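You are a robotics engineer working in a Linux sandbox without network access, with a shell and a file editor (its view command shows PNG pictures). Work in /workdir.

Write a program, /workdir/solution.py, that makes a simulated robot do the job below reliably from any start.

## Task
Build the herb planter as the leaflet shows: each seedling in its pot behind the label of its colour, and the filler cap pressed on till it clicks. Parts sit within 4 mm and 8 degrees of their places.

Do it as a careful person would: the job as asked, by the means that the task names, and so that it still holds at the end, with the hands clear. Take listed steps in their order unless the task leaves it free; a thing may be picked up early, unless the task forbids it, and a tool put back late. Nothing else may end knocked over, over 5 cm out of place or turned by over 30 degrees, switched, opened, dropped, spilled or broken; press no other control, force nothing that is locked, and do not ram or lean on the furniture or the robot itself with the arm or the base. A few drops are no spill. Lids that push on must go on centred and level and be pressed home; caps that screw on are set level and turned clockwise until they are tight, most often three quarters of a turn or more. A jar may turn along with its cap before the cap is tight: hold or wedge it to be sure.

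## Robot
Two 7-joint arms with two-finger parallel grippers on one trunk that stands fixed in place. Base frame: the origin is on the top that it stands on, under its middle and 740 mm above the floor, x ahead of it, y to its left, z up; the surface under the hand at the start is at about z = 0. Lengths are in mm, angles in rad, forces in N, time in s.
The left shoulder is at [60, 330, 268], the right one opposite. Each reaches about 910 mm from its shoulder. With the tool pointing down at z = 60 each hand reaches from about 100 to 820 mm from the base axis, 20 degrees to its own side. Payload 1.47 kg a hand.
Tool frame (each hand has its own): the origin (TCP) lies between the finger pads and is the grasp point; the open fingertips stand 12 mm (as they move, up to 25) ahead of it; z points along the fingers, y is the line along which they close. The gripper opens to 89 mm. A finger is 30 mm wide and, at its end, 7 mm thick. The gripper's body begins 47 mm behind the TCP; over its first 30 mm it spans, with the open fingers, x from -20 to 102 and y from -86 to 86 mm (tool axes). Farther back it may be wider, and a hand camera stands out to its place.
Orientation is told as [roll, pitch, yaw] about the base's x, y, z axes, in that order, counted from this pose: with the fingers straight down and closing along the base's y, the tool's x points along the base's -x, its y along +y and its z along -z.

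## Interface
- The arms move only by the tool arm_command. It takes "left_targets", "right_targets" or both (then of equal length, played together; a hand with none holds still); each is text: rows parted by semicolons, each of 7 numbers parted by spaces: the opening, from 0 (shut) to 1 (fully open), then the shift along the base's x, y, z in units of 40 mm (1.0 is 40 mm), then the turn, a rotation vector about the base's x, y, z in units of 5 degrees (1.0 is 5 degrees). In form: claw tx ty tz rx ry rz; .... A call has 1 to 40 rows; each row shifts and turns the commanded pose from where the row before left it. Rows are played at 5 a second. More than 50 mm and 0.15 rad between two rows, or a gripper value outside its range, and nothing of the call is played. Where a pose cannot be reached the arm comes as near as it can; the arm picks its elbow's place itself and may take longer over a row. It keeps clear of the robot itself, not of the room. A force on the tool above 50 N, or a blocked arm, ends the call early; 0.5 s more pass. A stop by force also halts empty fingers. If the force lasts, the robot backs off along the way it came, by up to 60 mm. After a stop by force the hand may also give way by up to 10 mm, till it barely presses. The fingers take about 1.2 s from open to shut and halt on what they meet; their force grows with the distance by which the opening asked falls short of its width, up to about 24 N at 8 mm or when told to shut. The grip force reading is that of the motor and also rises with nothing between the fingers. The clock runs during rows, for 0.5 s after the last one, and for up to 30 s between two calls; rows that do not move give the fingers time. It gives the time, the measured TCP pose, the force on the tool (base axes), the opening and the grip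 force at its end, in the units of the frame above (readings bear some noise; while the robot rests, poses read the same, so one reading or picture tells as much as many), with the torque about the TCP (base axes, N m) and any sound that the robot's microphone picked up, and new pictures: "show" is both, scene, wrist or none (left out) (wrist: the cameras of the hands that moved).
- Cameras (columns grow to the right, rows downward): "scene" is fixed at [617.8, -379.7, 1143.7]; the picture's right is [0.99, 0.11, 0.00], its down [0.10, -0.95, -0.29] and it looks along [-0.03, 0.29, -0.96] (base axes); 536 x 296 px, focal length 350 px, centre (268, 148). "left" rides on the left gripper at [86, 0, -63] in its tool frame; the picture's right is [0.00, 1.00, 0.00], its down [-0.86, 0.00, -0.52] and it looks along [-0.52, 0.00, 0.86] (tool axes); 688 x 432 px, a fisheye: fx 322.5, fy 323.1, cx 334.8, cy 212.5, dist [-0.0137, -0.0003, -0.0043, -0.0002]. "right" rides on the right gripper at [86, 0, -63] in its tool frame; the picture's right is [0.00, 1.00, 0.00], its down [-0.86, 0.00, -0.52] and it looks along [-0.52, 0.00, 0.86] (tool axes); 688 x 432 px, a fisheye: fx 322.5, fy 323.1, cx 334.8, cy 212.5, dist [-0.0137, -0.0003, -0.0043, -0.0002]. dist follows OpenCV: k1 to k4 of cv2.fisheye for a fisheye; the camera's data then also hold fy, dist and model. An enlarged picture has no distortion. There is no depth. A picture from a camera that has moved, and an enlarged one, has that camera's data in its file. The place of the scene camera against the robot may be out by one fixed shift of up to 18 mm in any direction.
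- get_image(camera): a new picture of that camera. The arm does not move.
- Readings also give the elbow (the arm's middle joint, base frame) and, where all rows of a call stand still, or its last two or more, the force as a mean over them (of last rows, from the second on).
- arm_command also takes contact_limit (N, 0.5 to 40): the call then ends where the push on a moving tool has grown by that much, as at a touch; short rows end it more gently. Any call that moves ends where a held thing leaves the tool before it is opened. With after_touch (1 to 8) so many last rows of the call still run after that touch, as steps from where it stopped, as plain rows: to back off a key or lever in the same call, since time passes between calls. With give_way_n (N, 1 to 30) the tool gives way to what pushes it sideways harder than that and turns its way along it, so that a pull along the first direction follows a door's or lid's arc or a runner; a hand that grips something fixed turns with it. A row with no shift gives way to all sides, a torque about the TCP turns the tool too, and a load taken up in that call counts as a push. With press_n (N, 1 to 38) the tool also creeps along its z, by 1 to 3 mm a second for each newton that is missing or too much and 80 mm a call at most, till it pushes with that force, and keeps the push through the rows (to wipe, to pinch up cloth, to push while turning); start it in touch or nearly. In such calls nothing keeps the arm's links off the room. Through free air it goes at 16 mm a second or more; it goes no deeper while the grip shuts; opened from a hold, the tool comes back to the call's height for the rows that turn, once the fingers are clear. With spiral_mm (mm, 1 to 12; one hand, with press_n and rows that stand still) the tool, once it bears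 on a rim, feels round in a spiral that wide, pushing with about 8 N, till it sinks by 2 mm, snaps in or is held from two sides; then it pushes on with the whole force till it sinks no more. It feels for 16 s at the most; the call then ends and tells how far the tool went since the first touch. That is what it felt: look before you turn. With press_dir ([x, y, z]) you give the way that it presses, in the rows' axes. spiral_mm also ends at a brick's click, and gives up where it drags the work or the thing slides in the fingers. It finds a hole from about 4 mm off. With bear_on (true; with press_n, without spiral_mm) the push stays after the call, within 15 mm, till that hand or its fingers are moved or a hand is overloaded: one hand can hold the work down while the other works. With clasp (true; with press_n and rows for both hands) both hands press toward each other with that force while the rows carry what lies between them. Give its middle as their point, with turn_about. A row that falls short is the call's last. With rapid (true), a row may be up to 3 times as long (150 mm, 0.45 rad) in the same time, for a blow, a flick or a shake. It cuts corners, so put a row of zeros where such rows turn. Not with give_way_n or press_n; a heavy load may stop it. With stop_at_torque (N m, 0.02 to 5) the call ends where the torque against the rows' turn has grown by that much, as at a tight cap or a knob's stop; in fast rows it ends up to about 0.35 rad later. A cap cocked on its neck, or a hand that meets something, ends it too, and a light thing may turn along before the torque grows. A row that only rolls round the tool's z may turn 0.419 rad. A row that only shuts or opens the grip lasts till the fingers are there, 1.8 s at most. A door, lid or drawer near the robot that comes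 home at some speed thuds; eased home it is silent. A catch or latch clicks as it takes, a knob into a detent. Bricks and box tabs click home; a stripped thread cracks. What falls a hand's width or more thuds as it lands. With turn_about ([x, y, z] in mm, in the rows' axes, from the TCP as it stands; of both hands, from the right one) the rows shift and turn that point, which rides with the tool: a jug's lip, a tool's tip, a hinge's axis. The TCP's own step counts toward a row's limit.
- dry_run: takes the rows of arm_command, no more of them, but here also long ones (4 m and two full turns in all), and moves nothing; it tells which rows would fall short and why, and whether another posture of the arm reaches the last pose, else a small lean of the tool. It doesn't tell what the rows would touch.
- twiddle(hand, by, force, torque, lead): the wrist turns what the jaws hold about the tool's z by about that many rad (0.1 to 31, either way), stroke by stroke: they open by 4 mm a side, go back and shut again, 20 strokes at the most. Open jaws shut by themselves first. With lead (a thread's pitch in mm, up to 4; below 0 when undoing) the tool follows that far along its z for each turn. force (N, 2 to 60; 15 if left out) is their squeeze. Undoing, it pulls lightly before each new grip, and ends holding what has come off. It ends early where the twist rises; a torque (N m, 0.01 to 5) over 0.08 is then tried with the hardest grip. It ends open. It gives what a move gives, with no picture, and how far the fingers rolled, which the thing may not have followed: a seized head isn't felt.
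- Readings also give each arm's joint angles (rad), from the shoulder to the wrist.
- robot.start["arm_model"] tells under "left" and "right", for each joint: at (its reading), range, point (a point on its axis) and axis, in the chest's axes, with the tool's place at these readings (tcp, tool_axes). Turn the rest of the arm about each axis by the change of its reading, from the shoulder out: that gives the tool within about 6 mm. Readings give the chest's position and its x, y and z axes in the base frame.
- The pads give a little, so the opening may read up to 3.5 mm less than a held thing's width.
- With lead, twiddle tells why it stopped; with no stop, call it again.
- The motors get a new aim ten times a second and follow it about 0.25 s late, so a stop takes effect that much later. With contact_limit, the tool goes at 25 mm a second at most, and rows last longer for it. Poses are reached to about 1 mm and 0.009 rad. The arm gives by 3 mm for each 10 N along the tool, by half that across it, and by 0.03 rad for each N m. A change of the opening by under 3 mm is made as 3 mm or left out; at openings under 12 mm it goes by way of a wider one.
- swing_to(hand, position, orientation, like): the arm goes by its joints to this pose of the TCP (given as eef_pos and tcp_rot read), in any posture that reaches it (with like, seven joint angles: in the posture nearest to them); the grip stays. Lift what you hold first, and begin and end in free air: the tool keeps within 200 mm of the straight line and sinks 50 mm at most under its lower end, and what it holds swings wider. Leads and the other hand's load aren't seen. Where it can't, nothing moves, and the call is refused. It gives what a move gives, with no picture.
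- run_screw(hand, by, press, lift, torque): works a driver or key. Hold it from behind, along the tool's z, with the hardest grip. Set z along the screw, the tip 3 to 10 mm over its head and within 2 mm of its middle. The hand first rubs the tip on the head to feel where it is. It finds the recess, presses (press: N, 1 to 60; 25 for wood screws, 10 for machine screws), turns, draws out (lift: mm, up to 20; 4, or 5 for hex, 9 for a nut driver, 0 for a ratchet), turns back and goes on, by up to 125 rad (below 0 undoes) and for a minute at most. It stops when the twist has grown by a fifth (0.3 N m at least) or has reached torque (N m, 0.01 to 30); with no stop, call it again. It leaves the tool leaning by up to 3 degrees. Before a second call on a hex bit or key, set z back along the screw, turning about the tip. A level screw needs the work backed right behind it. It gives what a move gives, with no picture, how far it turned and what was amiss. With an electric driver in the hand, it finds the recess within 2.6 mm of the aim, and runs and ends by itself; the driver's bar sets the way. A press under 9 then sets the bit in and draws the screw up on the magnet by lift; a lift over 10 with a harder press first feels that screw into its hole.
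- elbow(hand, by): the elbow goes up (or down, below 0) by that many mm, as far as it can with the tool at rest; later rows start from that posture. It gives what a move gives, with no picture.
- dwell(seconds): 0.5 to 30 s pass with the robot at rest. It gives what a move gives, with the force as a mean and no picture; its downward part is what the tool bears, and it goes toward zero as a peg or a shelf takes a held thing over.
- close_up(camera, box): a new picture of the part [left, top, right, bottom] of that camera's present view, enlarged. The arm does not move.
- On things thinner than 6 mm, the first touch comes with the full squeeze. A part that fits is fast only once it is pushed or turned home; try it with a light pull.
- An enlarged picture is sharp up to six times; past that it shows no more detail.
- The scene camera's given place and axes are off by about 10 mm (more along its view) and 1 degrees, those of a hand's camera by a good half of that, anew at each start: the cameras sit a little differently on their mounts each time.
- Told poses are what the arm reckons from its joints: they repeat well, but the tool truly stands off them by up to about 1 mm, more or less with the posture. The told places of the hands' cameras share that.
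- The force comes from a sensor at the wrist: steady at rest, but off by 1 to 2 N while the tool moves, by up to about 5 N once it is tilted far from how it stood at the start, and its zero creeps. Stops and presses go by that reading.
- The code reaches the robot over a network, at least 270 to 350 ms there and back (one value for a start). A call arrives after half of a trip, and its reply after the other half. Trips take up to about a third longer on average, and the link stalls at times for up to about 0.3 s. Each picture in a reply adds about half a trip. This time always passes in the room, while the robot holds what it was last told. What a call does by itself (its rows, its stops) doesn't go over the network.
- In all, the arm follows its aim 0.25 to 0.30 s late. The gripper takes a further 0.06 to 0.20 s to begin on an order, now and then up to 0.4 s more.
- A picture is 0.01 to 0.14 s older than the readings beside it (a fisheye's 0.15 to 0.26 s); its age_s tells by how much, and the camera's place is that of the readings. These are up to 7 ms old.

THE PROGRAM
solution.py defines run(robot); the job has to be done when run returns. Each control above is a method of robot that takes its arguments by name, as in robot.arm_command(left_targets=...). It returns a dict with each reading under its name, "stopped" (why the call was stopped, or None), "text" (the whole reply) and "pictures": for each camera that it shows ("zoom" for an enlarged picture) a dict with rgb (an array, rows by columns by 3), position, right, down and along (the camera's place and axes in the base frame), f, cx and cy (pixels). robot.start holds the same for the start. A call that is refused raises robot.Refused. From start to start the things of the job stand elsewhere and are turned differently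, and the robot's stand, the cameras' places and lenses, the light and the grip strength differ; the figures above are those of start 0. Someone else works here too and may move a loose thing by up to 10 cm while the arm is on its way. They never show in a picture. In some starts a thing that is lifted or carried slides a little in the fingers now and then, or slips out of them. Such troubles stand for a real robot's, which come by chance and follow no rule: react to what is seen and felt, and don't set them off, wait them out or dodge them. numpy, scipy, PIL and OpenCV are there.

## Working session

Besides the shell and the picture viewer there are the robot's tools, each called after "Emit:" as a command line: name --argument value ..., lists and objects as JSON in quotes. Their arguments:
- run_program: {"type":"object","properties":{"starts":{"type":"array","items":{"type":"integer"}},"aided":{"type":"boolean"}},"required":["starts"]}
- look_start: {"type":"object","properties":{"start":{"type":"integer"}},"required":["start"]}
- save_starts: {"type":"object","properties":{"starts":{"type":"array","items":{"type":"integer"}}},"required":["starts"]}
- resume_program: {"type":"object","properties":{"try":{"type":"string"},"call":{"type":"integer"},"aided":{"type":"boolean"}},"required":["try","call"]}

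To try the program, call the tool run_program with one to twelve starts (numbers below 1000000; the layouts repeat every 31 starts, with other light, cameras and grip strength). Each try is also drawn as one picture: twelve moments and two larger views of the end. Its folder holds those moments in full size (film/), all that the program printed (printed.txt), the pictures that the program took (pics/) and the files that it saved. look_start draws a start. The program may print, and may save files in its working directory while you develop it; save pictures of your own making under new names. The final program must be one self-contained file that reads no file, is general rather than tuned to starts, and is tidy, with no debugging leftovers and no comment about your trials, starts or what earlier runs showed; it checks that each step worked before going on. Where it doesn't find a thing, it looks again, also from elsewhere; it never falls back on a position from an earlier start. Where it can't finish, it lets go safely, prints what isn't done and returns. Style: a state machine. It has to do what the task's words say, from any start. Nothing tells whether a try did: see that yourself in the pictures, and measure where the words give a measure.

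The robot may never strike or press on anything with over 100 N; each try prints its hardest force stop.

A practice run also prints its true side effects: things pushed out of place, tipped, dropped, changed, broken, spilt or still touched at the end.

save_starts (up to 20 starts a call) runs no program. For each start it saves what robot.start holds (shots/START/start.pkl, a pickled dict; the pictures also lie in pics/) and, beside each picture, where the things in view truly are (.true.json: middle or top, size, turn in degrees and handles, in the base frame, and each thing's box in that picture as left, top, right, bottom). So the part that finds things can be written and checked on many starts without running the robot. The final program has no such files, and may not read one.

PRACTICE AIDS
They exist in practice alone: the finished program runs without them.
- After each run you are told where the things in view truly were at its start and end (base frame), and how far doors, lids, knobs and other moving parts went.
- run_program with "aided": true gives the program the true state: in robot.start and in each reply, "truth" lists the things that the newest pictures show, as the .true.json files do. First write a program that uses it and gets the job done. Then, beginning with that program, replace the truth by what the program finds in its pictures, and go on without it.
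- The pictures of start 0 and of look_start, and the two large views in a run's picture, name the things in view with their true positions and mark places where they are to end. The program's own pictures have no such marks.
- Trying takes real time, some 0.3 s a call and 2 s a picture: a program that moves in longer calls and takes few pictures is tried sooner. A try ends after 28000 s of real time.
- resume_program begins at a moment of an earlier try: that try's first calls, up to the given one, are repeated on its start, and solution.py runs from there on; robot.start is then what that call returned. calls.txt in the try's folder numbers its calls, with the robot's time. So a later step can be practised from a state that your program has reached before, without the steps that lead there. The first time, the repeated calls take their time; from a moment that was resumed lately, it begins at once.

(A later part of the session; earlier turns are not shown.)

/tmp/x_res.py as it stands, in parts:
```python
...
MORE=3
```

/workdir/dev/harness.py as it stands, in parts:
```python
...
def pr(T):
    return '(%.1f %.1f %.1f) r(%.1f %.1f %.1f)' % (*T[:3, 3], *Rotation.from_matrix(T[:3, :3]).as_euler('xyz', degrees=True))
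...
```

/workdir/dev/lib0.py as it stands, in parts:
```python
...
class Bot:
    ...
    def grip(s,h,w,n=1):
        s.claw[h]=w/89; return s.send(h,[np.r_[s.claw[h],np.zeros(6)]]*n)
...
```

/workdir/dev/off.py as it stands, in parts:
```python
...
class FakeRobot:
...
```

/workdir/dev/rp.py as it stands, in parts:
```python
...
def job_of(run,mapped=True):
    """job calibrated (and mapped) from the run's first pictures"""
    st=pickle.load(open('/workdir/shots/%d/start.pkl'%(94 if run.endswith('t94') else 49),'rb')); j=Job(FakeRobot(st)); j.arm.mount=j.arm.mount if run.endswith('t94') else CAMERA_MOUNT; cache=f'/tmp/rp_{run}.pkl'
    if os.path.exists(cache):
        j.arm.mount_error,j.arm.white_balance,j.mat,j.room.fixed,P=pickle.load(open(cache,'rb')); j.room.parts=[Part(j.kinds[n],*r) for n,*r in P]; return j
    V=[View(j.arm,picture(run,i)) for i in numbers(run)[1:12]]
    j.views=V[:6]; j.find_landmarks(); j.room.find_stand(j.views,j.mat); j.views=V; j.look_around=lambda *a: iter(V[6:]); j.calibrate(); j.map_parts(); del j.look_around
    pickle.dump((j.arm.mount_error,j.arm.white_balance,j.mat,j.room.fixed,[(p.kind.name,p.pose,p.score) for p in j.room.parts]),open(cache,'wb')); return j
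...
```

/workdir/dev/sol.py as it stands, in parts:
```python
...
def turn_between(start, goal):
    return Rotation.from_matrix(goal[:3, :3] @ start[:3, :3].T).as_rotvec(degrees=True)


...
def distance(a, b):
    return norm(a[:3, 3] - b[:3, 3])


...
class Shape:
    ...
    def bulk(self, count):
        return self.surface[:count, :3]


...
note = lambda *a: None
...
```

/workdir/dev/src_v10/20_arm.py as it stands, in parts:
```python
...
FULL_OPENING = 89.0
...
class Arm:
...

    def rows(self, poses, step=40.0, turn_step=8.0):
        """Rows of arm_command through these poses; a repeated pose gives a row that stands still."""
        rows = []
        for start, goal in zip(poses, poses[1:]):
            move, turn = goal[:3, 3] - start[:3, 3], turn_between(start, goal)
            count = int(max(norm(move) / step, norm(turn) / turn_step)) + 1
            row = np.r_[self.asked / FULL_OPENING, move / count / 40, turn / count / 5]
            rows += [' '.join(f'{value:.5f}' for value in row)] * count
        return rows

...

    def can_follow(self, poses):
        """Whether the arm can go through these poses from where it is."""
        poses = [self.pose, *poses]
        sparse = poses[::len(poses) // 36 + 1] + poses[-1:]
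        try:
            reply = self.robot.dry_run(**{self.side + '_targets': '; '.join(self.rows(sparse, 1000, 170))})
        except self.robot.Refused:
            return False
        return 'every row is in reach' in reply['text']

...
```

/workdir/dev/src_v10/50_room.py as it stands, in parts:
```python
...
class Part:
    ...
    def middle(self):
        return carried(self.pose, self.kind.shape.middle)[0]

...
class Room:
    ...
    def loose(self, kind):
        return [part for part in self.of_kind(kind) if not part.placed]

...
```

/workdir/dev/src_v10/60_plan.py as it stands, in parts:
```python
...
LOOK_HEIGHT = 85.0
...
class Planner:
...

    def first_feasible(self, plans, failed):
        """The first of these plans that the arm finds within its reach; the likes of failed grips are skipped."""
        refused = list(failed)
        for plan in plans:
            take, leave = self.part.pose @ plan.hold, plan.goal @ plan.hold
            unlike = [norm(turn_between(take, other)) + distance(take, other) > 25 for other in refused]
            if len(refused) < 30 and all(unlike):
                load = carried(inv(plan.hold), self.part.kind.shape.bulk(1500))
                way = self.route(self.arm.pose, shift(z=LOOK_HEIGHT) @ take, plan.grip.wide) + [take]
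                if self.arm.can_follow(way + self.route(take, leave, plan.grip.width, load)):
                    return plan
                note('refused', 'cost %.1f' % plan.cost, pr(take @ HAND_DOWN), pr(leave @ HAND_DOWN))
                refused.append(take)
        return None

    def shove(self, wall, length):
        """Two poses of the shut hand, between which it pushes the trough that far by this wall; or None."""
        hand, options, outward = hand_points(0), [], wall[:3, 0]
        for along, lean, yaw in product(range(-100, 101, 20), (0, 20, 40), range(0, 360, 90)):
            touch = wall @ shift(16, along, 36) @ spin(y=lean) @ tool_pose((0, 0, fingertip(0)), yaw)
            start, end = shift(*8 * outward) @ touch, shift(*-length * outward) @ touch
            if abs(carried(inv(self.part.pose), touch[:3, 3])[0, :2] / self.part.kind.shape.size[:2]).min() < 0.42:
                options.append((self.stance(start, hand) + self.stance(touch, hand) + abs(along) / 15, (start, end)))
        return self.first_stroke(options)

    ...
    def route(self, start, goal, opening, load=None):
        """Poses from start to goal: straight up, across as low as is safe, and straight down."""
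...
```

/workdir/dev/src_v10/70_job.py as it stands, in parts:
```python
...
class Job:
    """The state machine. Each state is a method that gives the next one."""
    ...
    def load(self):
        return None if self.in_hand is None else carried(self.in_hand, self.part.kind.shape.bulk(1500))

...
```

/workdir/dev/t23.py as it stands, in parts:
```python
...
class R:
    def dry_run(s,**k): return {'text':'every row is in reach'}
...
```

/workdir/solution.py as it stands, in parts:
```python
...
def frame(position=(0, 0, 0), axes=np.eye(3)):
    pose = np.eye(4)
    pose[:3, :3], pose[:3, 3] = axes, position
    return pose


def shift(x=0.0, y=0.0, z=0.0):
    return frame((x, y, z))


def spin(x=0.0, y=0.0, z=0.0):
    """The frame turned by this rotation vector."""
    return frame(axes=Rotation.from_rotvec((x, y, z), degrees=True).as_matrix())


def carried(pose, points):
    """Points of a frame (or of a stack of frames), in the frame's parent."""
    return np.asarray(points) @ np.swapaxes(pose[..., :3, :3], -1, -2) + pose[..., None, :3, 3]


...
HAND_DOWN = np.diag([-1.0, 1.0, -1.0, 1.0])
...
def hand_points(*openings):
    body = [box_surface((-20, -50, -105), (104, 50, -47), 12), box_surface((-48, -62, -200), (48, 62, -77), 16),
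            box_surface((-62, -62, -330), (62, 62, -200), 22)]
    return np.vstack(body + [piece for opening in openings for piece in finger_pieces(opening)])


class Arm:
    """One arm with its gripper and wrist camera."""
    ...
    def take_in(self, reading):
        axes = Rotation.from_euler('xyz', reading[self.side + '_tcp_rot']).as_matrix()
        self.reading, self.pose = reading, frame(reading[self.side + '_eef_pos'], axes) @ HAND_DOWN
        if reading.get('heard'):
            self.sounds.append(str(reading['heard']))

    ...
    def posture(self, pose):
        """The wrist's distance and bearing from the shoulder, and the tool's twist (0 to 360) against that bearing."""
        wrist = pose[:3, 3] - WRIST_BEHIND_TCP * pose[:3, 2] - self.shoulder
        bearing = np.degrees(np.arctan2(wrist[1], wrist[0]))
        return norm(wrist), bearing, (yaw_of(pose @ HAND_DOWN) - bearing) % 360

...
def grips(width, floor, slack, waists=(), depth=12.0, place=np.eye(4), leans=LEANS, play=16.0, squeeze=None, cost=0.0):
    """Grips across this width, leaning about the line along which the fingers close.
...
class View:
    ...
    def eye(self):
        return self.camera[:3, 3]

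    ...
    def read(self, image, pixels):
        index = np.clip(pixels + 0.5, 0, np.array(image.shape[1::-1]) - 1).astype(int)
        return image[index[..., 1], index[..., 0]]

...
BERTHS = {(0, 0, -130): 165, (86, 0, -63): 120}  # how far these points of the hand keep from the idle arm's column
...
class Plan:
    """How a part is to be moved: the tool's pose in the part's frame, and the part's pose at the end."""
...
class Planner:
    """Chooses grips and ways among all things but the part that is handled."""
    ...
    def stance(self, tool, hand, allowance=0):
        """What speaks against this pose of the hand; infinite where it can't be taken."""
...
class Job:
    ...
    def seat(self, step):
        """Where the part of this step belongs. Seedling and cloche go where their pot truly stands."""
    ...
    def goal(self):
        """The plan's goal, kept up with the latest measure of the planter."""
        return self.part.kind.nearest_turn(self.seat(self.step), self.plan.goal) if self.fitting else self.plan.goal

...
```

```bash
cd /workdir/dev; sed -n 71,120p harness.py | cut -c1-260; cat mkgraft.py | cut -c1-260; cat mk.sh; sed -n 1,62p src/70_job.py | grep -n "SIDES\|MOST_\|NUDGE\|SURVEY" ; grep -n "def lying" -A8 src/35_parts.py; sed -n 76,84p src/35_parts.py; sed -n 160,178p src/35_parts.py; grep -n "idle_arm" src/*.py; (timeout 500 python3 -c "
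from rp import *
j=job_of('056_start107')
for p in j.room.parts: print(p.kind.name,pr(p.pose),p.middle,round(p.score,2))
")
```

```text
        note(*a); builtins.print(*a)
    globals()['note'] = note; globals()['print'] = both
    np.set_printoptions(suppress=True, precision=2, linewidth=160)
    try:
        if SNAP:
            d = _pickle.loads(_zlib.decompress(_b64.b64decode(SNAP[1]))); p.base = SNAP[0]
            p.start = {**d['start'], **d['reading'], **{k: v for k, v in p.start.items() if v is not None and k != 'arm_model'}}
        p.job = Job(p)
        if SNAP:
            j = p.job; _restore(j, d); j.prepare = j.choose; j.step = next((t for t in j.steps if t.part is None), None)
            if j.step: j.step.tries = 0
            if globals().get('FIRST'): j.part = j.room.loose(j.step.kind)[0]; j.prepare = getattr(j, FIRST)
            if globals().get('MORE'):
                last = j.steps[j.steps.index(j.step) + MORE - 1]; ch = j.choose
                def choose(): return j.leave if last.part else ch()
                j.choose = choose
        p.job.run()
    except Exception: both(_tb.format_exc())
    finally:
        both('calls', len(p.log), 'clock', p.clock, 'cpu', round(_time.process_time() - t0), 'MB', __import__('resource').getrusage(0).ru_maxrss // 1024, 'limits', [__import__('resource').getrlimit(i) for i in (0, 2, 9)])
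        _pickle.dump((dict(p.start), p.log), open('log.pkl', 'wb')); _pickle.dump(snaps, open('snaps.pkl', 'wb'))
def pr(T):
    return '(%.1f %.1f %.1f) r(%.1f %.1f %.1f)' % (*T[:3, 3], *Rotation.from_matrix(T[:3, :3]).as_euler('xyz', degrees=True))
_NAME = {'basil seedling':'green seedling','perilla seedling':'purple seedling','marjoram seedling':'yellow seedling','basil label':'green label','perilla label':'purple label','marjoram label':'yellow label','pot':'pot','cloche':'cloche','gauge':'gauge','cap'
def truth_of(part):
    T = [t for t in (PROXY.truth or []) if any(k in t['name'] and v == part.kind.name for k, v in _NAME.items())]
    if not T: return ''
    t = min(T, key=lambda t: norm(part.middle - t['centre'])); return 'truth %s yaw %s tilt %s' % (t['centre'], t['yaw'], t['tilt'])
def truth_in_hand(job, view):
    T = [t for t in (PROXY.truth or []) if any(k in t['name'] and v == job.part.kind.name for k, v in _NAME.items())]
    if not T: return ''
    P = view.tool @ job.in_hand; mid = carried(P, [job.part.kind.shape.size * (0, 0, 0.5)])[0]
    t = min(T, key=lambda t: norm(mid - t['centre'])); return 'TRUE-est %s tilt %s/%.0f' % (((t['centre'] - mid) @ view.tool[:3, :3]).round(1), t['tilt'], tilt_of(P))
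Arm.force = property(lambda s: np.array(s.reading[s.side + '_contact_force']))
# mkgraft.py RUN START SNAPCALL CALL ["extra"] : resume another try of the same start with the map of this dev run
from off import *
import base64,os
run,start,call,at=map(int,sys.argv[1:5]); S=pickle.load(open(f'/workdir/runs/{run:03d}_start{start}/snaps.pkl','rb'))
d=pickle.loads(zlib.decompress(S[call]))
extra='''
FIRST = 'resync'
def _resync(self):
    self.arm.take_in(self.robot.dwell(seconds=0.5)); self.arm.asked = FULL_OPENING
    self.plan = Plan(self.part.kind.grips[0], np.eye(4), np.eye(4), 0)
    self.rise(30)
    any(map(self.track_planter, self.look_around(self.planter().middle, 330)))
    any(map(self.track_planter, self.look_around(self.planter().middle, 260)))
    return self.choose
Job.resync = _resync
'''
open('/tmp/x_res.py','w').write(f"\nSNAP = ({at}, {base64.b64encode(zlib.compress(pickle.dumps(d)))!r})\n{extra}\n{sys.argv[5] if len(sys.argv)>5 else ''}\n")
os.system('/workdir/dev/mk.sh dev /tmp/x_res.py')
#!/bin/bash
cd /workdir/dev; cat src/*.py > sol.py
if [ "$1" = dev ]; then cat sol.py $2 harness.py > ../solution.py; fi
if [ "$1" = final ]; then grep -v '^ *note(' sol.py > ../solution.py; fi
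printf '\nnote = lambda *a: None\ntruth_of = lambda p: ""\ntruth_in_hand = lambda *a: ""\npr = lambda T: ""\n' >> sol.py
5:SURVEY = [((430, -270, 0), 350, 180, -20), ((640, -40, 0), 340, 110, -8), ((660, -20, 0), 330, 215, -22),
7:SIDES = ((180, 0), (100, -5), (260, -5), (140, -28), (220, -28), (60, 15), (300, 15), (20, 0))  # yaws and leans
18:SHOVE, NUDGE = 42, 55  # how far the planter and a loose part are pushed to make room
20:MOST_TRIES = 16        # of taking a part
21:MOST_ROUNDS = 4        # of bringing it to its place in one grip
22:MOST_PRESSINGS = 3     # of the cap, which is looked at anew in between
136:    def lying(self):
137-        """Some of the ways in which it may lie on its side."""
138-        poses = [rest.pose for rest in self.rests if 45 < tilt_of(rest.pose) < 100]
139-        return poses[::len(poses) // 25 + 1]
140-
141-    def settled(self, pose):
142-        """The pose nearest to this one in which the part rests on the table, with its middle over the same spot."""
143-        ups = [((pose @ spin(z=turn))[:3, :3] @ row[:3], row[3])
144-               for row in np.unique([rest.pose[2] for rest in self.rests], axis=0) for turn in self.turns]


def grips(width, floor, slack, waists=(), depth=12.0, place=np.eye(4), leans=LEANS, play=16.0, squeeze=None, cost=0.0):
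    """Grips across this width, leaning about the line along which the fingers close.

    From above, the fingers come down to the part's height floor. A part that lies on its side they hold at one of
    the heights waists, reaching past its axis by depth. Without a squeeze they are told to shut.
    """
    tips = []
            poses += rests(shape, spin(y=tip), full[::2] if tip < 180 else (0,), sway=2, doubt=0.05)
        return Kind(name, shape, mark, full, holds, poses, **others)

    def on_head(height):
        return shift(z=height) @ spin(y=180)

    trough, deck = trough_shape(), deck_shape()
    wall, web = shift(y=-50.5), shift((HERBS['purple'] + HERBS['yellow']) / 2, POT_ROW)
    by_wall = [grip for yaw in flip for grip in grips(11, 8, 8, place=wall @ spin(z=yaw), leans=(0,), play=25)]
    by_web = [grip for yaw in (90, 270) for grip in grips(28, -5, 7, place=web @ spin(z=yaw), leans=(0,), play=30)]
    by_knob_or_glass = grips(14, 66, 4, play=20) + grips(56, 32, 8, (36, 14), cost=1.0)
    by_rim = grips(49, 28.5, 4, (33,)) + grips(49, 3, 3, place=on_head(40), leans=(-60,))
    by_disc = grips(26, 9.3, 3, (13,), 9) + grips(26, 2.5, 3, place=shift(-2) @ on_head(19), leans=(-60,))
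    kinds = [Kind('trough', trough, 'teal', flip, by_wall, rests(trough, spin(), half, sway=2.5)),
             Kind('deck', deck, 'white', range(1), by_web, []),
             round_kind('pot', pot_shape(), 'clay', by_rim, (80, 180), count=3),
             round_kind('cloche', cloche_shape(), 'teal', by_knob_or_glass, (90, 106, 134), count=3),
             round_kind('gauge', gauge_shape(), 'red', grips(15, 54, 8, (60,), 6, play=20), (90,), stands=False),
             round_kind('cap', cap_shape(), 'blue', by_disc, (54, 90, 180), twin=on_head(27))]
src/50_room.py:77:    def __init__(self, arm, idle_arm):
src/50_room.py:78:        self.parts, self.idle_arm = [], idle_arm.shoulder[:2]
src/50_room.py:79:        self.columns = arm.shoulder[:2], self.idle_arm
src/60_plan.py:26:        self.arm, self.part, self.idle_arm = arm, part, room.idle_arm
src/60_plan.py:46:        nearness = max(0, *list(BERTHS.values()) - norm(carried(tool, list(BERTHS))[:, :2] - self.idle_arm, axis=1))
src/70_job.py:34:        self.arm, self.idle_arm = Arm(robot, 'right'), Arm(robot, 'left')
src/70_job.py:35:        self.room = Room(self.arm, self.idle_arm)
src/70_job.py:217:        self.idle_arm.swing_to(tool_pose(self.idle_arm.shoulder * (1, 1, 0) + (370, 80, 400), 192), swivel=85)
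deck (430.5 40.8 22.5) r(0.2 0.1 -0.1) [430.52  40.76  32.53] 1.0
trough (430.5 -96.6 10.5) r(-0.0 -0.1 179.9) [430.59 -96.58  34.82] 0.72
pot (225.7 71.1 10.7) r(0.2 -0.2 -0.0) [225.6   71.06  30.69] 0.78
pot (225.9 -118.9 10.9) r(0.2 -0.2 -0.0) [ 225.79 -119.     30.86] 0.76
pot (216.0 -22.3 3.5) r(0.7 1.0 0.0) [216.38 -22.55  23.46] 0.58
cloche (115.2 -24.3 10.8) r(-0.2 0.2 -0.0) [115.39 -24.13  50.84] 0.67
cloche (114.3 -120.2 10.1) r(-0.8 0.4 -0.0) [ 114.61 -119.57   50.12] 0.66
cloche (53.1 203.5 26.3) r(0.0 87.7 27.8) [ 88.49 222.16  27.97] 0.41
gauge (766.4 26.1 9.0) r(0.7 -0.5 -0.0) [766.07  25.63  46.97] 0.54
cap (749.9 -75.8 10.2) r(-0.1 -0.1 0.0) [749.89 -75.81  19.69] 0.79
green seedling (620.6 -24.4 10.6) r(0.1 0.2 0.0) [620.68 -24.5   44.65] 0.84
green label (692.5 -120.1 9.1) r(-0.4 -0.0 0.1) [ 692.53 -119.93   30.12] 0.5
purple seedling (620.6 -119.6 10.3) r(0.1 0.1 0.0) [ 620.59 -119.67   44.32] 0.87
purple label (692.9 71.3 9.9) r(0.7 0.1 0.4) [692.99  71.04  30.85] 0.49
yellow seedling (621.7 84.5 11.0) r(0.1 0.2 0.0) [621.83  84.41  45.03] 0.82
yellow label (692.9 -25.6 9.5) r(-0.9 -0.1 0.0) [692.9  -25.22  30.45] 0.58
```

Emit:
save_starts --starts '[107]'

```text
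shots/107: start.pkl, pics/000_scene.true.json, pics/000_right.true.json, pics/000_left.true.json
```

```bash
cd /workdir/dev; cmp ../solution.py final_v10.py && echo "solution = v10"; cat > u1.py <<'E'
from rp import *
import rp
def state():
    j=job_of('056_start107'); j.arm=j.room.arm if hasattr(j.room,'arm') else j.arm
    k=j.kinds; P=j.room.parts
    trough=[p for p in P if p.kind.name=='trough'][0]; trough.pose=shift(428,-279,0.5)@spin(z=1); trough.placed=True; j.steps[0].part=trough
    deck=[p for p in P if p.kind.name=='deck'][0]; deck.pose=shift(429,-279,42)@spin(z=1); deck.placed=True; j.steps[1].part=deck
    for s in j.steps[2:10]:
        p=min(j.room.loose(s.kind),key=lambda p:p.middle[1]); p.pose=j.seat(s); p.placed=True; s.part=p; s.inspected=True
    j.step=j.steps[10]; j.part=j.room.loose(j.step.kind)[0]
    return j
if __name__=='__main__':
    j=state(); print(j.room.idle_arm, j.arm.shoulder, [ (p.kind.name,p.middle.round()) for p in j.room.parts if p.placed][:3])
    for name,pose in (('map',j.part.pose),('true',shift(86,224,28)@spin(z=24)@spin(y=90)@shift(z=-40)),('b',shift(87,224,27)@spin(z=28)@spin(y=90)@shift(z=-40)),('c',shift(86,224,28)@spin(z=20)@spin(y=90)@shift(z=-40))):
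        j.part.pose=pose; pl=Planner(j.arm,j.room,j.part); seat=j.seat(j.step)
        plans=pl.plans([seat],np.clip(j.step.depth-4,0,9)); print(name,len(plans))
        for p in plans[:8]:
            t=pose@p.hold; print('  cost %.1f w %d'%(p.cost,p.grip.width),pr(t@HAND_DOWN),'berths',norm(carried(t,list(BERTHS))[:,:2]-j.room.idle_arm,axis=1).round(),'posture',np.round(j.arm.posture(t)),'leave',pr(p.goal@p.hold@HAND_DOWN))
    print('all takes'); j.part.pose=pose=shift(86,224,28)@spin(z=24)@spin(y=90)@shift(z=-40); pl=Planner(j.arm,j.room,j.part); T=[]
    for g in j.part.kind.grips:
        for turn in j.part.kind.turns:
            t=pose@spin(z=turn)@g.pose; c=pl.stance(t,hand_points(g.width,g.wide),g.slack)
            if c<np.inf: T.append((c,g.width,t))
    for c,w,t in sorted(T,key=lambda o:o[0])[:25]: print('  %.1f w %d'%(c,w),pr(t@HAND_DOWN),norm(carried(t,list(BERTHS))[:,:2]-j.room.idle_arm,axis=1).round(),np.round(j.arm.posture(t)))
    print(len(T))
E
./mk.sh; timeout 200 python3 u1.py; grep -n "^LEANS\|^SIDE_LEANS" src/*.py; sed -n 72,110p src/50_room.py
```

```text
solution = v10
[ 59.87 330.02] [  60.13 -329.98  268.  ] [('deck', array([ 429., -279.,   52.])), ('trough', array([ 428., -279.,   25.])), ('pot', array([ 474., -264.,   42.]))]
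map 9
  cost 7.1 w 14 (135.6 247.0 40.9) r(-0.0 -42.7 -152.2) berths [159. 173.] posture [704.  70. 138.] leave (468.5 -273.7 141.8) r(0.0 45.0 -119.0)
  cost 7.5 w 14 (136.9 244.5 40.6) r(20.0 40.8 41.8) berths [179. 139.] posture [670.  67. 327.] leave (473.9 -275.0 141.8) r(0.0 -45.0 91.0)
  cost 9.6 w 14 (135.6 247.0 40.9) r(0.0 42.7 27.8) berths [159. 109.] posture [704.  70. 318.] leave (473.9 -275.0 141.8) r(0.0 -45.0 91.0)
  cost 10.9 w 14 (138.2 242.2 39.5) r(37.9 35.7 53.6) berths [198. 167.] posture [643.  64. 337.] leave (476.7 -274.6 141.8) r(0.0 -45.0 106.0)
  cost 13.4 w 56 (105.5 226.4 35.9) r(37.9 35.7 53.6) berths [178. 168.] posture [615.  66. 335.] leave (479.8 -270.0 105.3) r(0.0 -45.0 136.0)
  cost 13.6 w 56 (94.4 217.7 39.6) r(37.9 35.7 53.6) berths [175. 173.] posture [602.  66. 335.] leave (483.3 -273.5 91.6) r(0.0 -45.0 136.0)
  cost 15.9 w 56 (89.0 214.6 39.9) r(-33.0 -23.4 -136.4) berths [175. 144.] posture [537.  69. 148.] leave (483.7 -273.9 85.4) r(0.0 60.0 -44.0)
  cost 16.5 w 56 (74.9 207.5 38.7) r(37.9 35.7 53.6) berths [168. 180.] posture [585.  68. 333.] leave (483.0 -254.6 69.6) r(0.0 -45.0 -134.0)
true 9
  cost 6.0 w 14 (135.1 245.9 38.8) r(0.0 -45.0 -156.0) berths [166. 176.] posture [701.  69. 135.] leave (468.5 -273.7 141.8) r(0.0 45.0 -119.0)
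  cost 7.2 w 14 (136.2 243.3 38.4) r(20.8 43.1 38.5) berths [184. 139.] posture [665.  66. 324.] leave (473.9 -275.0 141.8) r(0.0 -45.0 91.0)
  cost 9.3 w 14 (135.1 245.9 38.8) r(0.0 45.0 24.0) berths [166. 109.] posture [701.  69. 315.] leave (473.9 -275.0 141.8) r(0.0 -45.0 91.0)
  cost 11.5 w 14 (137.3 240.9 37.3) r(39.2 37.8 50.6) berths [203. 167.] posture [635.  63. 334.] leave (476.7 -274.6 141.8) r(0.0 -45.0 106.0)
  cost 14.0 w 56 (103.5 227.2 35.2) r(39.2 37.8 50.6) berths [182. 165.] posture [609.  65. 332.] leave (479.8 -270.0 105.3) r(0.0 -45.0 136.0)
  cost 14.2 w 56 (92.0 219.4 39.5) r(39.2 37.8 50.6) berths [177. 170.] posture [596.  66. 331.] leave (483.3 -273.5 91.6) r(0.0 -45.0 136.0)
  cost 15.9 w 56 (86.4 216.6 40.0) r(-33.7 -25.7 -139.9) berths [176. 147.] posture [533.  68. 144.] leave (483.7 -273.9 85.4) r(0.0 60.0 -44.0)
  cost 16.5 w 56 (86.4 216.6 40.0) r(33.7 25.7 40.1) berths [176. 176.] posture [533.  68. 324.] leave (483.4 -254.2 85.4) r(0.0 -60.0 -134.0)
b 5
  cost 8.2 w 14 (135.8 246.8 37.4) r(20.8 43.1 42.5) berths [179. 137.] posture [679.  67. 327.] leave (473.9 -275.0 141.8) r(0.0 -45.0 91.0)
  cost 11.8 w 14 (137.0 244.5 36.3) r(39.2 37.8 54.6) berths [198. 165.] posture [652.  63. 337.] leave (476.7 -274.6 141.8) r(0.0 -45.0 106.0)
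  cost 14.5 w 56 (93.3 219.8 38.5) r(39.2 37.8 54.6) berths [174. 170.] posture [611.  66. 335.] leave (483.3 -273.5 91.6) r(0.0 -45.0 136.0)
  cost 16.2 w 56 (87.9 216.6 39.0) r(-33.7 -25.7 -135.9) berths [173. 142.] posture [546.  68. 148.] leave (483.7 -273.9 85.4) r(0.0 60.0 -44.0)
  cost 16.8 w 56 (87.9 216.6 39.0) r(33.7 25.7 44.1) berths [173. 177.] posture [546.  68. 328.] leave (483.4 -254.2 85.4) r(0.0 -60.0 -134.0)
c 11
  cost 5.2 w 14 (136.5 242.4 38.8) r(0.0 -45.0 -160.0) berths [172. 183.] posture [688.  68. 132.] leave (468.5 -273.7 141.8) r(0.0 45.0 -119.0)
  cost 6.8 w 14 (137.5 239.8 38.4) r(20.8 43.1 34.5) berths [190. 141.] posture [651.  65. 321.] leave (473.9 -275.0 141.8) r(0.0 -45.0 91.0)
  cost 7.6 w 14 (136.5 242.4 38.8) r(-0.0 45.0 20.0) berths [172. 112.] posture [688.  68. 312.] leave (473.9 -275.0 141.8) r(0.0 -45.0 91.0)
  cost 11.4 w 14 (138.4 237.3 37.3) r(39.2 37.8 46.6) berths [209. 169.] posture [619.  62. 331.] leave (473.9 -275.0 141.8) r(0.0 -45.0 91.0)
  cost 13.0 w 14 (138.2 240.9 35.4) r(28.2 56.8 44.1) berths [201. 148.] posture [699.  63. 325.] leave (475.9 -271.5 142.9) r(0.0 -30.0 106.0)
  cost 13.9 w 56 (103.7 226.0 35.2) r(39.2 37.8 46.6) berths [186. 166.] posture [594.  64. 328.] leave (479.8 -270.0 105.3) r(0.0 -45.0 136.0)
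  cost 14.0 w 56 (91.7 219.0 39.5) r(39.2 37.8 46.6) berths [182. 170.] posture [582.  65. 328.] leave (483.3 -273.5 91.6) r(0.0 -45.0 136.0)
  cost 15.9 w 56 (85.9 216.6 40.0) r(-33.7 -25.7 -143.9) berths [179. 152.] posture [520.  68. 140.] leave (483.7 -273.9 85.4) r(0.0 60.0 -44.0)
all takes
  1.3 w 56 (55.3 210.3 41.3) r(0.0 -45.0 24.0) [180. 191.] [497. 111. 273.]
  2.0 w 56 (75.4 219.3 41.3) r(0.0 -45.0 24.0) [163. 174.] [499. 109. 275.]
  2.9 w 56 (55.3 210.3 41.3) r(0.0 45.0 -156.0) [180. 114.] [497. 111.  93.]
  4.3 w 14 (135.1 245.9 38.8) r(0.0 -45.0 -156.0) [166. 176.] [701.  69. 135.]
  4.9 w 56 (75.4 219.3 41.3) r(0.0 45.0 -156.0) [163. 108.] [499. 109.  95.]
  5.5 w 14 (136.2 243.3 38.4) r(20.8 43.1 38.5) [184. 139.] [665.  66. 324.]
  7.0 w 56 (84.3 217.9 36.5) r(-30.0 0.0 -156.0) [179. 157.] [432.  79. 125.]
  7.0 w 56 (64.2 208.9 36.5) r(-30.0 0.0 -156.0) [183. 150.] [420.  82. 122.]
  7.4 w 56 (64.2 208.9 36.5) r(30.0 0.0 24.0) [183. 195.] [420.  82. 302.]
  7.5 w 56 (84.3 217.9 36.5) r(30.0 0.0 24.0) [179. 181.] [432.  79. 305.]
  7.6 w 14 (135.1 245.9 38.8) r(0.0 45.0 24.0) [166. 109.] [701.  69. 315.]
  7.6 w 56 (86.4 216.6 40.0) r(-33.7 -25.7 -139.9) [176. 147.] [533.  68. 144.]
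  7.6 w 56 (66.3 207.6 40.0) r(-33.7 -25.7 -139.9) [172. 135.] [518.  70. 142.]
  8.4 w 56 (66.3 207.6 40.0) r(33.7 25.7 40.1) [172. 185.] [518.  70. 322.]
  8.4 w 56 (86.4 216.6 40.0) r(33.7 25.7 40.1) [176. 176.] [533.  68. 324.]
  9.8 w 14 (137.3 240.9 37.3) r(39.2 37.8 50.6) [203. 167.] [635.  63. 334.]
  10.4 w 56 (92.0 219.4 39.5) r(39.2 37.8 50.6) [177. 170.] [596.  66. 331.]
  11.2 w 56 (103.5 227.2 35.2) r(39.2 37.8 50.6) [182. 165.] [609.  65. 332.]
  15.2 w 14 (138.2 238.9 35.6) r(54.7 30.0 59.3) [220. 190.] [615.  60. 344.]
19
src/35_parts.py:8:LEANS = (0, 10, -10, 20, -20, 30, -30, 45, -45)
src/35_parts.py:9:SIDE_LEANS = (45, -45, 60, -60, 90, -90, 115, -115, 135, -135)


class Room:
    """What the pictures have shown of the table and the parts on it."""

    def __init__(self, arm, idle_arm):
        self.parts, self.idle_arm = [], idle_arm.shoulder[:2]
        self.columns = arm.shoulder[:2], self.idle_arm
        self.lost = []      # parts that were not where the map had them
        self.phantoms = []  # those of them that may never have been there
        self.fixed = np.zeros(MAP_SIZE, np.float32)
        for place, radius in zip(((0, 0), *self.columns), (45, 55, 55)):
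            self.mark(place, radius, TALL)

    def mark(self, place, radius, height):
        """Notes something round that stays where it is."""
        cv2.circle(self.fixed, tuple(int(c) for c in (place - MAP_CORNER)[::-1]), radius, height, -1)

    def of_kind(self, kind):
        return [part for part in self.parts if part.kind is kind]

    def loose(self, kind):
        return [part for part in self.of_kind(kind) if not part.placed]

    def heights(self, without=None):
        grid = self.fixed.copy()
        for part in self.parts:
            if part is not without:
                points = carried(part.pose, part.kind.shape.surface[:, :3])
                np.maximum.at(grid, Heights.cells(points), points[:, 2].astype(np.float32))
        return Heights(grid)

    def sight(self, without=None):
        """A test of which points a view can show, with the other parts standing in the way."""
        heights, steps = self.heights(without), np.arange(2.0, 130, 2.5)[:, None]

        def hidden(view, points):
            rays = (view.eye - points) / norm(view.eye - points, axis=1, keepdims=True)
            marched = points[:, None] + rays[:, None] * steps
```

```bash
cd /workdir/dev; cat > u2.py <<'E'
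from u1 import *
import base64,os,zlib
j=state(); st=pickle.load(open('/workdir/shots/107/start.pkl','rb'))
parts=j.room.parts
start={k:v for k,v in st.items() if k not in('pictures','truth')}
d=dict(start=start,parts=[(p.kind.name,p.pose,p.score,p.placed) for p in parts],n=(len(parts),0),steps=[(parts.index(t.part) if t.part in parts else None,0,True if t.part else t.inspected,()) for t in j.steps],fixed=j.room.fixed,mat=j.mat,
 spots=[frame((x,y,10)) for x,y in((225,-119),(225,-24),(225,71),(620,-24),(620,-119),(621,85))],mount=j.arm.mount_error,wb=j.arm.white_balance,asked=34.0,clicked=False,sounds=[],pose=np.eye(4),reading={})
mounts={s:Arm(FakeRobot(st),s).mount.tolist() for s in('left','right')}
extra='''
FIRST = 'resync'; MORE = 1
MOUNTS = %r
_cp = camera_pose
_init = Arm.__init__
def _arm_init(self, robot, side):
    robot.start['pictures'] = {side: None}
    globals()['camera_pose'] = lambda p: np.eye(4)
    _init(self, robot, side)
    globals()['camera_pose'] = _cp
    self.mount = np.array(MOUNTS[side])
Arm.__init__ = _arm_init
def _resync(self):
    self.arm.take_in(self.robot.dwell(seconds=0.5))
    self.plan = Plan(self.part.kind.grips[0], np.eye(4), np.eye(4), 0)
    note('at', pr(self.arm.pose @ HAND_DOWN), self.arm.reading['right_joint angles'], self.arm.reading['left_joint angles'])
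    return self.choose
Job.resync = _resync
_can = Arm.can_follow
def _can2(self, poses):
    r = _can(self, poses); e = PROXY.log[-1][2]
    note('   dry', r, len(poses), pr(poses[-1] @ HAND_DOWN), (e.get('text') or e.get('refused'))[:420].replace(chr(10), ' | '))
    return r
Arm.can_follow = _can2
MOST_TRIES = 5
''' % mounts
open('/tmp/x_res.py','w').write(f"\nSNAP = (283, {base64.b64encode(zlib.compress(pickle.dumps(d)))!r})\n{extra}\n{sys.argv[1] if len(sys.argv)>1 else ''}\n")
os.system('/workdir/dev/mk.sh dev /tmp/x_res.py')
E
timeout 100 python3 u2.py; python3 -c "import ast;ast.parse(open('/workdir/solution.py').read())"; sed -n 31,62p src/70_job.py
```

```text
    def __init__(self, robot):
        self.robot = robot
        self.arm, self.idle_arm = Arm(robot, 'right'), Arm(robot, 'left')
        self.room = Room(self.arm, self.idle_arm)
        self.kinds, self.seated_deck = catalogue(), seated_deck_shape()
        self.steps = leaflet(self.kinds)
        self.views = []
        self.mat = None             # where the planter is built
        self.spots = []             # flat places from which a part has been taken
        self.elusive = []           # kinds of which a whole search has left a part unfound
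        self.step = self.part = self.plan = None
        self.seating = False        # whether the plan leads to the part's seat, or only to a better place for it
        self.in_hand = None         # the held part's pose in the tool frame
        self.shown = None           # that pose as the camera sees it
        self.seen = False           # whether the latest picture has borne that out
        self.sighted = False        # whether the planter has just been measured from farther off
        self.doubtful = []          # steps whose parts seem to have left their seats
        self.attempts = self.pressings = 0
        self.clicked = False

    def run(self):
        state = self.prepare
        while state:
            note('>', state.__name__)
            try:
                state = state()
            except (Stuck, self.robot.Refused) as reason:
                print(f'Cannot go on: {reason}')
                state = None if state in (self.let_go, self.leave) else self.let_go
        self.report()
```

Emit:
resume_program --try "056_start107" --call 283

```text
start 107: the program ran to its end; ended at 639 s after 98 calls; force stops 0; side effects: none; picture: runs/058_start107/film.png
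truly, at the start (base frame, mm): glazed trough middle [430.0, -96.0, 35.0], turned 0.0 degrees; planter deck middle [430.0, 41.0, 32.0], turned 0.0 degrees; clay herb pot middle [225.0, 71.0, 30.0], turned 0.0 degrees; sweet basil seedling middle [620.0, -24.0, 44.0], turned 0.0 degrees; sweet basil label middle [692.0, -119.0, 31.0], turned 0.0 degrees; herb cloche middle [86.0, 224.0, 28.0], turned 114.0 degrees; clay herb pot middle [225.0, -24.0, 30.0], turned 0.0 degrees; red perilla seedling middle [620.0, -119.0, 44.0], turned 0.0 degrees; red perilla label middle [692.0, 71.0, 31.0], turned 0.0 degrees; herb cloche middle [115.0, -24.0, 50.0], turned 0.0 degrees; clay herb pot middle [225.0, -119.0, 30.0], turned 0.0 degrees; golden marjoram seedling middle [621.0, 85.0, 44.0], turned 71.0 degrees; golden marjoram label middle [692.0, -24.0, 31.0], turned 0.0 degrees; herb cloche middle [115.0, -119.0, 50.0], turned 0.0 degrees; water gauge middle [765.0, 26.0, 48.0], turned 0.0 degrees; filler cap middle [749.0, -75.0, 20.0], turned -171.0 degrees
truly, at the end (base frame, mm): glazed trough middle [428.0, -279.0, 25.0], turned 1.0 degrees; planter deck middle [429.0, -279.0, 52.0], turned 1.0 degrees; clay herb pot middle [333.0, -265.0, 42.0], turned 0.0 degrees; sweet basil seedling middle [335.0, -266.0, 60.0], turned -1.0 degrees; sweet basil label middle [692.0, -119.0, 31.0], turned 0.0 degrees; herb cloche middle [86.0, 224.0, 28.0], turned 114.0 degrees; clay herb pot middle [404.0, -266.0, 42.0], turned 3.0 degrees; red perilla seedling middle [404.0, -266.0, 60.0], turned 2.0 degrees; red perilla label middle [692.0, 71.0, 31.0], turned 0.0 degrees; herb cloche middle [334.0, -266.0, 88.0], turned 0.0 degrees; clay herb pot middle [474.0, -265.0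, 42.0], turned 1.0 degrees; golden marjoram seedling middle [474.0, -265.0, 60.0], turned 73.0 degrees; golden marjoram label middle [692.0, -24.0, 31.0], turned 0.0 degrees; herb cloche middle [403.0, -266.0, 88.0], turned 0.0 degrees; water gauge middle [765.0, 26.0, 48.0], turned 0.0 degrees; filler cap middle [749.0, -75.0, 20.0], turned -171.0 degrees
Cannot go on: no cloche is to be seen
Not done: cloche, green label, purple label, yellow label, gauge, cap, the cap's click
calls 98 clock 639.0 cpu 14 MB 185 limits [(-1, -1), (-1, -1), (-1, -1)]
```

```bash
cd /workdir; cp dev/final_v10.py solution.py; cut -c1-520 runs/058_start107/trace.txt | head -44
```

```text
[283    0s p0] > _resync
[284  565s p0] at (403.6 -264.0 210.8) r(-0.2 -9.7 -104.6) [-1.567, 0.771, 2.08, 2.344, -0.75, 1.464, -0.433] [0.997, -0.562, -0.834, 1.838, -0.412, 1.691, 0.4]
[284  565s p0] > choose
[285  565s p0]    dry False 50 (468.5 -273.7 141.8) r(0.0 45.0 -119.0) right hand would fall short: row 12, 13, 14 (row 12: the arm would meet the robot's body; short by 9.0 mm and 0.0 rad; another posture of the arm reaches the last pose)
[285  565s p0] refused cost 7.2 (135.6 247.0 40.9) r(-0.0 -42.7 -152.2) (468.5 -273.7 141.8) r(0.0 45.0 -119.0)
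[286  565s p0]    dry False 93 (473.9 -275.0 141.8) r(0.0 -45.0 91.0) right hand would fall short: row 11 (row 11: the arm would meet the robot's body; short by 9.0 mm and 0.0 rad; another posture of the arm reaches the last pose)
[286  565s p0] refused cost 7.5 (136.9 244.5 40.6) r(20.0 40.8 41.8) (473.9 -275.0 141.8) r(0.0 -45.0 91.0)
[287  565s p0]    dry True 90 (479.8 -270.0 105.3) r(0.0 -45.0 136.0) every row is in reach
[287  565s p0] plan cloche [ 88. 222.  28.] cost 13.4 w 56 take (105.5 226.4 35.9) r(37.9 35.7 53.6) leave (479.8 -270.0 105.3) r(0.0 -45.0 136.0) 9
[287  565s p0] > approach
[290  576s p1] free (52.5 205.5 26.5) r(3.7 87.8 29.2) 0.51 flat [(28, np.float64(0.51))]
[290  576s p1] look (52.2 204.8 27.7) r(0.0 90.0 26.2) E0.51 C0.53 
[292  579s p2] free (50.0 208.1 27.8) r(-178.3 89.1 -154.4) 0.56 flat [(28, np.float64(0.52))]
[292  579s p2] look (51.2 207.6 27.9) r(-0.0 90.0 24.2) E0.49 C0.60 
[292  579s p2] free (50.0 208.0 27.7) r(-179.8 89.3 -155.9) 0.55 flat [(28, np.float64(0.52))]
[292  579s p2] both (51.1 207.8 27.8) r(-0.0 90.0 23.9)
[292  579s p2] > grasp
[294  584s p2] descend 68.2 left 49.6 F [-0.5  1.  -0.8]  None
[294  584s p2] > back_off
[295  586s p2] > choose
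[296  586s p2]    dry False 71 (468.5 -273.7 141.8) r(0.0 45.0 -119.0) right hand would fall short: row 3, 4, 5, 6, 7, 8, 9, 10, 11, 12, 13, 14, 15, 16, 17, 18, 19, 20, 21, 22, 23, 24 (row 3: the arm would meet the other arm; short by 40.0 mm and 0.244 rad; another posture of the arm reaches the last pose)
[296  586s p2] refused cost 6.1 (136.8 245.9 38.6) r(0.0 -45.0 -156.0) (468.5 -273.7 141.8) r(0.0 45.0 -119.0)
[297  586s p2]    dry False 69 (473.9 -275.0 141.8) r(0.0 -45.0 91.0) right hand would fall short: row 2, 3, 4, 5, 6 (row 2: the arm would meet the robot's body; short by 14.0 mm and 0.105 rad; another posture of the arm reaches the last pose)
[297  586s p2] refused cost 7.2 (137.9 243.3 38.3) r(20.7 43.1 38.5) (473.9 -275.0 141.8) r(0.0 -45.0 91.0)
[298  586s p2]    dry False 78 (483.7 -273.9 85.4) r(0.0 60.0 -44.0) right hand would fall short: row 3, 4, 5, 6, 7, 8, 9, 10, 11, 12, 13, 14, 15, 16, 17 (row 3: the arm would meet the other arm; short by 39.0 mm and 0.244 rad; another posture of the arm reaches the last pose)
[298  586s p2] refused cost 16.0 (88.1 216.6 39.8) r(-33.7 -25.6 -139.9) (483.7 -273.9 85.4) r(0.0 60.0 -44.0)
[299  586s p2]    dry True 49 (483.4 -254.2 85.4) r(0.0 -60.0 -134.0) every row is in reach
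[299  586s p2] plan cloche [ 88. 224.  28.] cost 16.5 w 56 take (88.1 216.6 39.8) r(33.7 25.6 40.1) leave (483.4 -254.2 85.4) r(0.0 -60.0 -134.0) 9
[299  586s p2] > approach
[301  590s p3] free (50.8 207.5 27.2) r(0.3 88.2 23.9) 0.59 flat [(28, np.float64(0.56))]
[301  590s p3] look (50.7 207.3 27.6) r(-0.0 89.9 24.0) E0.54 C0.63 
[303  592s p4] free (50.4 207.3 27.0) r(0.5 88.2 23.9) 0.61 flat [(27, np.float64(0.52))]
[303  592s p4] look (50.8 207.3 27.4) r(-0.0 89.9 24.0) E0.51 C0.56 
[303  592s p4] free (50.5 207.4 27.0) r(0.4 88.3 23.9) 0.61 flat [(27, np.float64(0.54))]
[303  592s p4] both (50.8 207.4 27.3) r(-0.0 89.9 24.0)
[303  592s p4] > grasp
[305  596s p4] descend 77.1 left 75.8 F [-0.3  1.2 -0.7]  None
[305  596s p4] > back_off
[306  598s p4] > choose
[306  598s p4] > search
[307  598s p4]    dry False 41 (156.5 223.6 193.8) r(0.0 0.0 180.0) right hand would fall short: row 1, 2 (row 1: the arm would meet the other arm; short by 46.0 mm and 0.0 rad; another posture of the arm reaches the last pose)
[308  598s p4]    dry False 12 (22.3 200.0 193.8) r(0.0 0.0 20.0) right hand would fall short: row 1, 2, 3, 4, 5, 6, 7, 8, 9, 10, 11, 12, 13 (row 1: the arm would meet the other arm; short by 50.0 mm and 0.0 rad; no clear posture reaches the last pose from here)
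[309  598s p4]    dry False 41 (499.1 -270.0 193.8) r(0.0 0.0 180.0) right hand would fall short: row 1 (row 1: the arm would meet the other arm; short by 46.0 mm and 0.0 rad; another posture of the arm reaches the last pose)
[310  598s p4]    dry False 52 (439.0 -321.2 199.1) r(0.0 5.0 100.0) right hand would fall short: row 1 (row 1: the arm would meet the other arm; short by 46.0 mm and 0.0 rad; another posture of the arm reaches the last pose)
```

```bash
cd /workdir/dev; python3 - <<'E'
p='src/60_plan.py'; s=open(p).read()
a=s.index("    def first_feasible"); b=s.index("    def shove")
s=s[:a]+'''    def first_feasible(self, plans, failed):
        """The first of these plans that the arm finds within its reach. The likes of failed grips are skipped, and
        the likes of refused ones are left for last."""
        refused = []
        for (likeness, most), plan in product(((25, 30), (5, 45)), plans):
            take, leave = self.part.pose @ plan.hold, plan.goal @ plan.hold
            unlike = [norm(turn_between(take, other)) + distance(take, other) > least
                      for others, least in ((failed, 25), (refused, likeness)) for other in others]
            if len(refused) < most and all(unlike):
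                load = carried(inv(plan.hold), self.part.kind.shape.bulk(1500))
                way = self.route(self.arm.pose, shift(z=LOOK_HEIGHT) @ take, plan.grip.wide) + [take]
                if self.arm.can_follow(way + self.route(take, leave, plan.grip.width, load), plan.grip.wide):
                    return plan
                note('refused', 'cost %.1f' % plan.cost, pr(take @ HAND_DOWN), pr(leave @ HAND_DOWN))
                refused.append(take)
        return None

'''+s[b:]
open(p,'w').write(s)
p='src/20_arm.py'; s=open(p).read()
s=s.replace('''    def rows(self, poses, step=40.0, turn_step=8.0):''','''    def rows(self, poses, step=40.0, turn_step=8.0, opening=None):''')
s=s.replace('''        rows = []
        for start, goal in zip(poses, poses[1:]):''','''        rows, claw = [], min(opening or self.asked, FULL_OPENING) / FULL_OPENING
        for start, goal in zip(poses, poses[1:]):''')
s=s.replace("np.r_[self.asked / FULL_OPENING, move","np.r_[claw, move")
s=s.replace('''    def can_follow(self, poses):
        """Whether the arm can go through these poses from where it is."""
        poses = [self.pose, *poses]
        sparse = poses[::len(poses) // 36 + 1] + poses[-1:]
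        try:
            reply = self.robot.dry_run(**{self.side + '_targets': '; '.join(self.rows(sparse, 1000, 170))})
''','''    def can_follow(self, poses, opening=None):
        """Whether the arm can go through these poses from where it is."""
        poses = [self.pose, *poses]
        rows = self.rows(poses[::len(poses) // 36 + 1] + poses[-1:], 1000, 170, opening)
        try:
            reply = self.robot.dry_run(**{self.side + '_targets': '; '.join(rows)})
''')
open(p,'w').write(s)
E
sed -i 's/def _can2(self, poses):/def _can2(self, poses, *a):/; s/r = _can(self, poses);/r = _can(self, poses, *a);/; s/^MOST_TRIES = 5/MOST_TRIES = 3/' u2.py; diff -r src src_v10 | grep -c '^[<>]'; ./mk.sh; timeout 100 python3 u2.py
```

```text
26
```

Emit:
resume_program --try "056_start107" --call 283

```text
start 107: the program ran to its end; ended at 699 s after 82 calls; force stops 0; side effects: none; picture: runs/059_start107/film.png
truly, at the start (base frame, mm): glazed trough middle [430.0, -96.0, 35.0], turned 0.0 degrees; planter deck middle [430.0, 41.0, 32.0], turned 0.0 degrees; clay herb pot middle [225.0, 71.0, 30.0], turned 0.0 degrees; sweet basil seedling middle [620.0, -24.0, 44.0], turned 0.0 degrees; sweet basil label middle [692.0, -119.0, 31.0], turned 0.0 degrees; herb cloche middle [86.0, 224.0, 28.0], turned 114.0 degrees; clay herb pot middle [225.0, -24.0, 30.0], turned 0.0 degrees; red perilla seedling middle [620.0, -119.0, 44.0], turned 0.0 degrees; red perilla label middle [692.0, 71.0, 31.0], turned 0.0 degrees; herb cloche middle [115.0, -24.0, 50.0], turned 0.0 degrees; clay herb pot middle [225.0, -119.0, 30.0], turned 0.0 degrees; golden marjoram seedling middle [621.0, 85.0, 44.0], turned 71.0 degrees; golden marjoram label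 middle [692.0, -24.0, 31.0], turned 0.0 degrees; herb cloche middle [115.0, -119.0, 50.0], turned 0.0 degrees; water gauge middle [765.0, 26.0, 48.0], turned 0.0 degrees; filler cap middle [749.0, -75.0, 20.0], turned -171.0 degrees
truly, at the end (base frame, mm): glazed trough middle [428.0, -279.0, 25.0], turned 1.0 degrees; planter deck middle [429.0, -279.0, 52.0], turned 1.0 degrees; clay herb pot middle [333.0, -265.0, 42.0], turned 0.0 degrees; sweet basil seedling middle [335.0, -266.0, 60.0], turned -1.0 degrees; sweet basil label middle [692.0, -119.0, 31.0], turned 0.0 degrees; herb cloche middle [475.0, -264.0, 88.0], turned 13.0 degrees; clay herb pot middle [404.0, -266.0, 42.0], turned 3.0 degrees; red perilla seedling middle [404.0, -266.0, 60.0], turned 2.0 degrees; red perilla label middle [692.0, 71.0, 31.0], turned 0.0 degrees; herb cloche middle [334.0, -266.0, 88.0], turned 0.0 degrees; clay herb pot middle [474.0, -264.0, 42.0], turned 0.0 degrees; golden marjoram seedling middle [474.0, -265.0, 60.0], turned 73.0 degrees; golden marjoram label middle [692.0, -24.0, 31.0], turned 0.0 degrees; herb cloche middle [403.0, -266.0, 88.0], turned 0.0 degrees; water gauge middle [765.0, 26.0, 48.0], turned 0.0 degrees; filler cap middle [749.0, -75.0, 20.0], turned -171.0 degrees
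Not done: green label, purple label, yellow label, gauge, cap, the cap's click
calls 82 clock 698.4 cpu 23 MB 275 limits [(-1, -1), (-1, -1), (-1, -1)]
```

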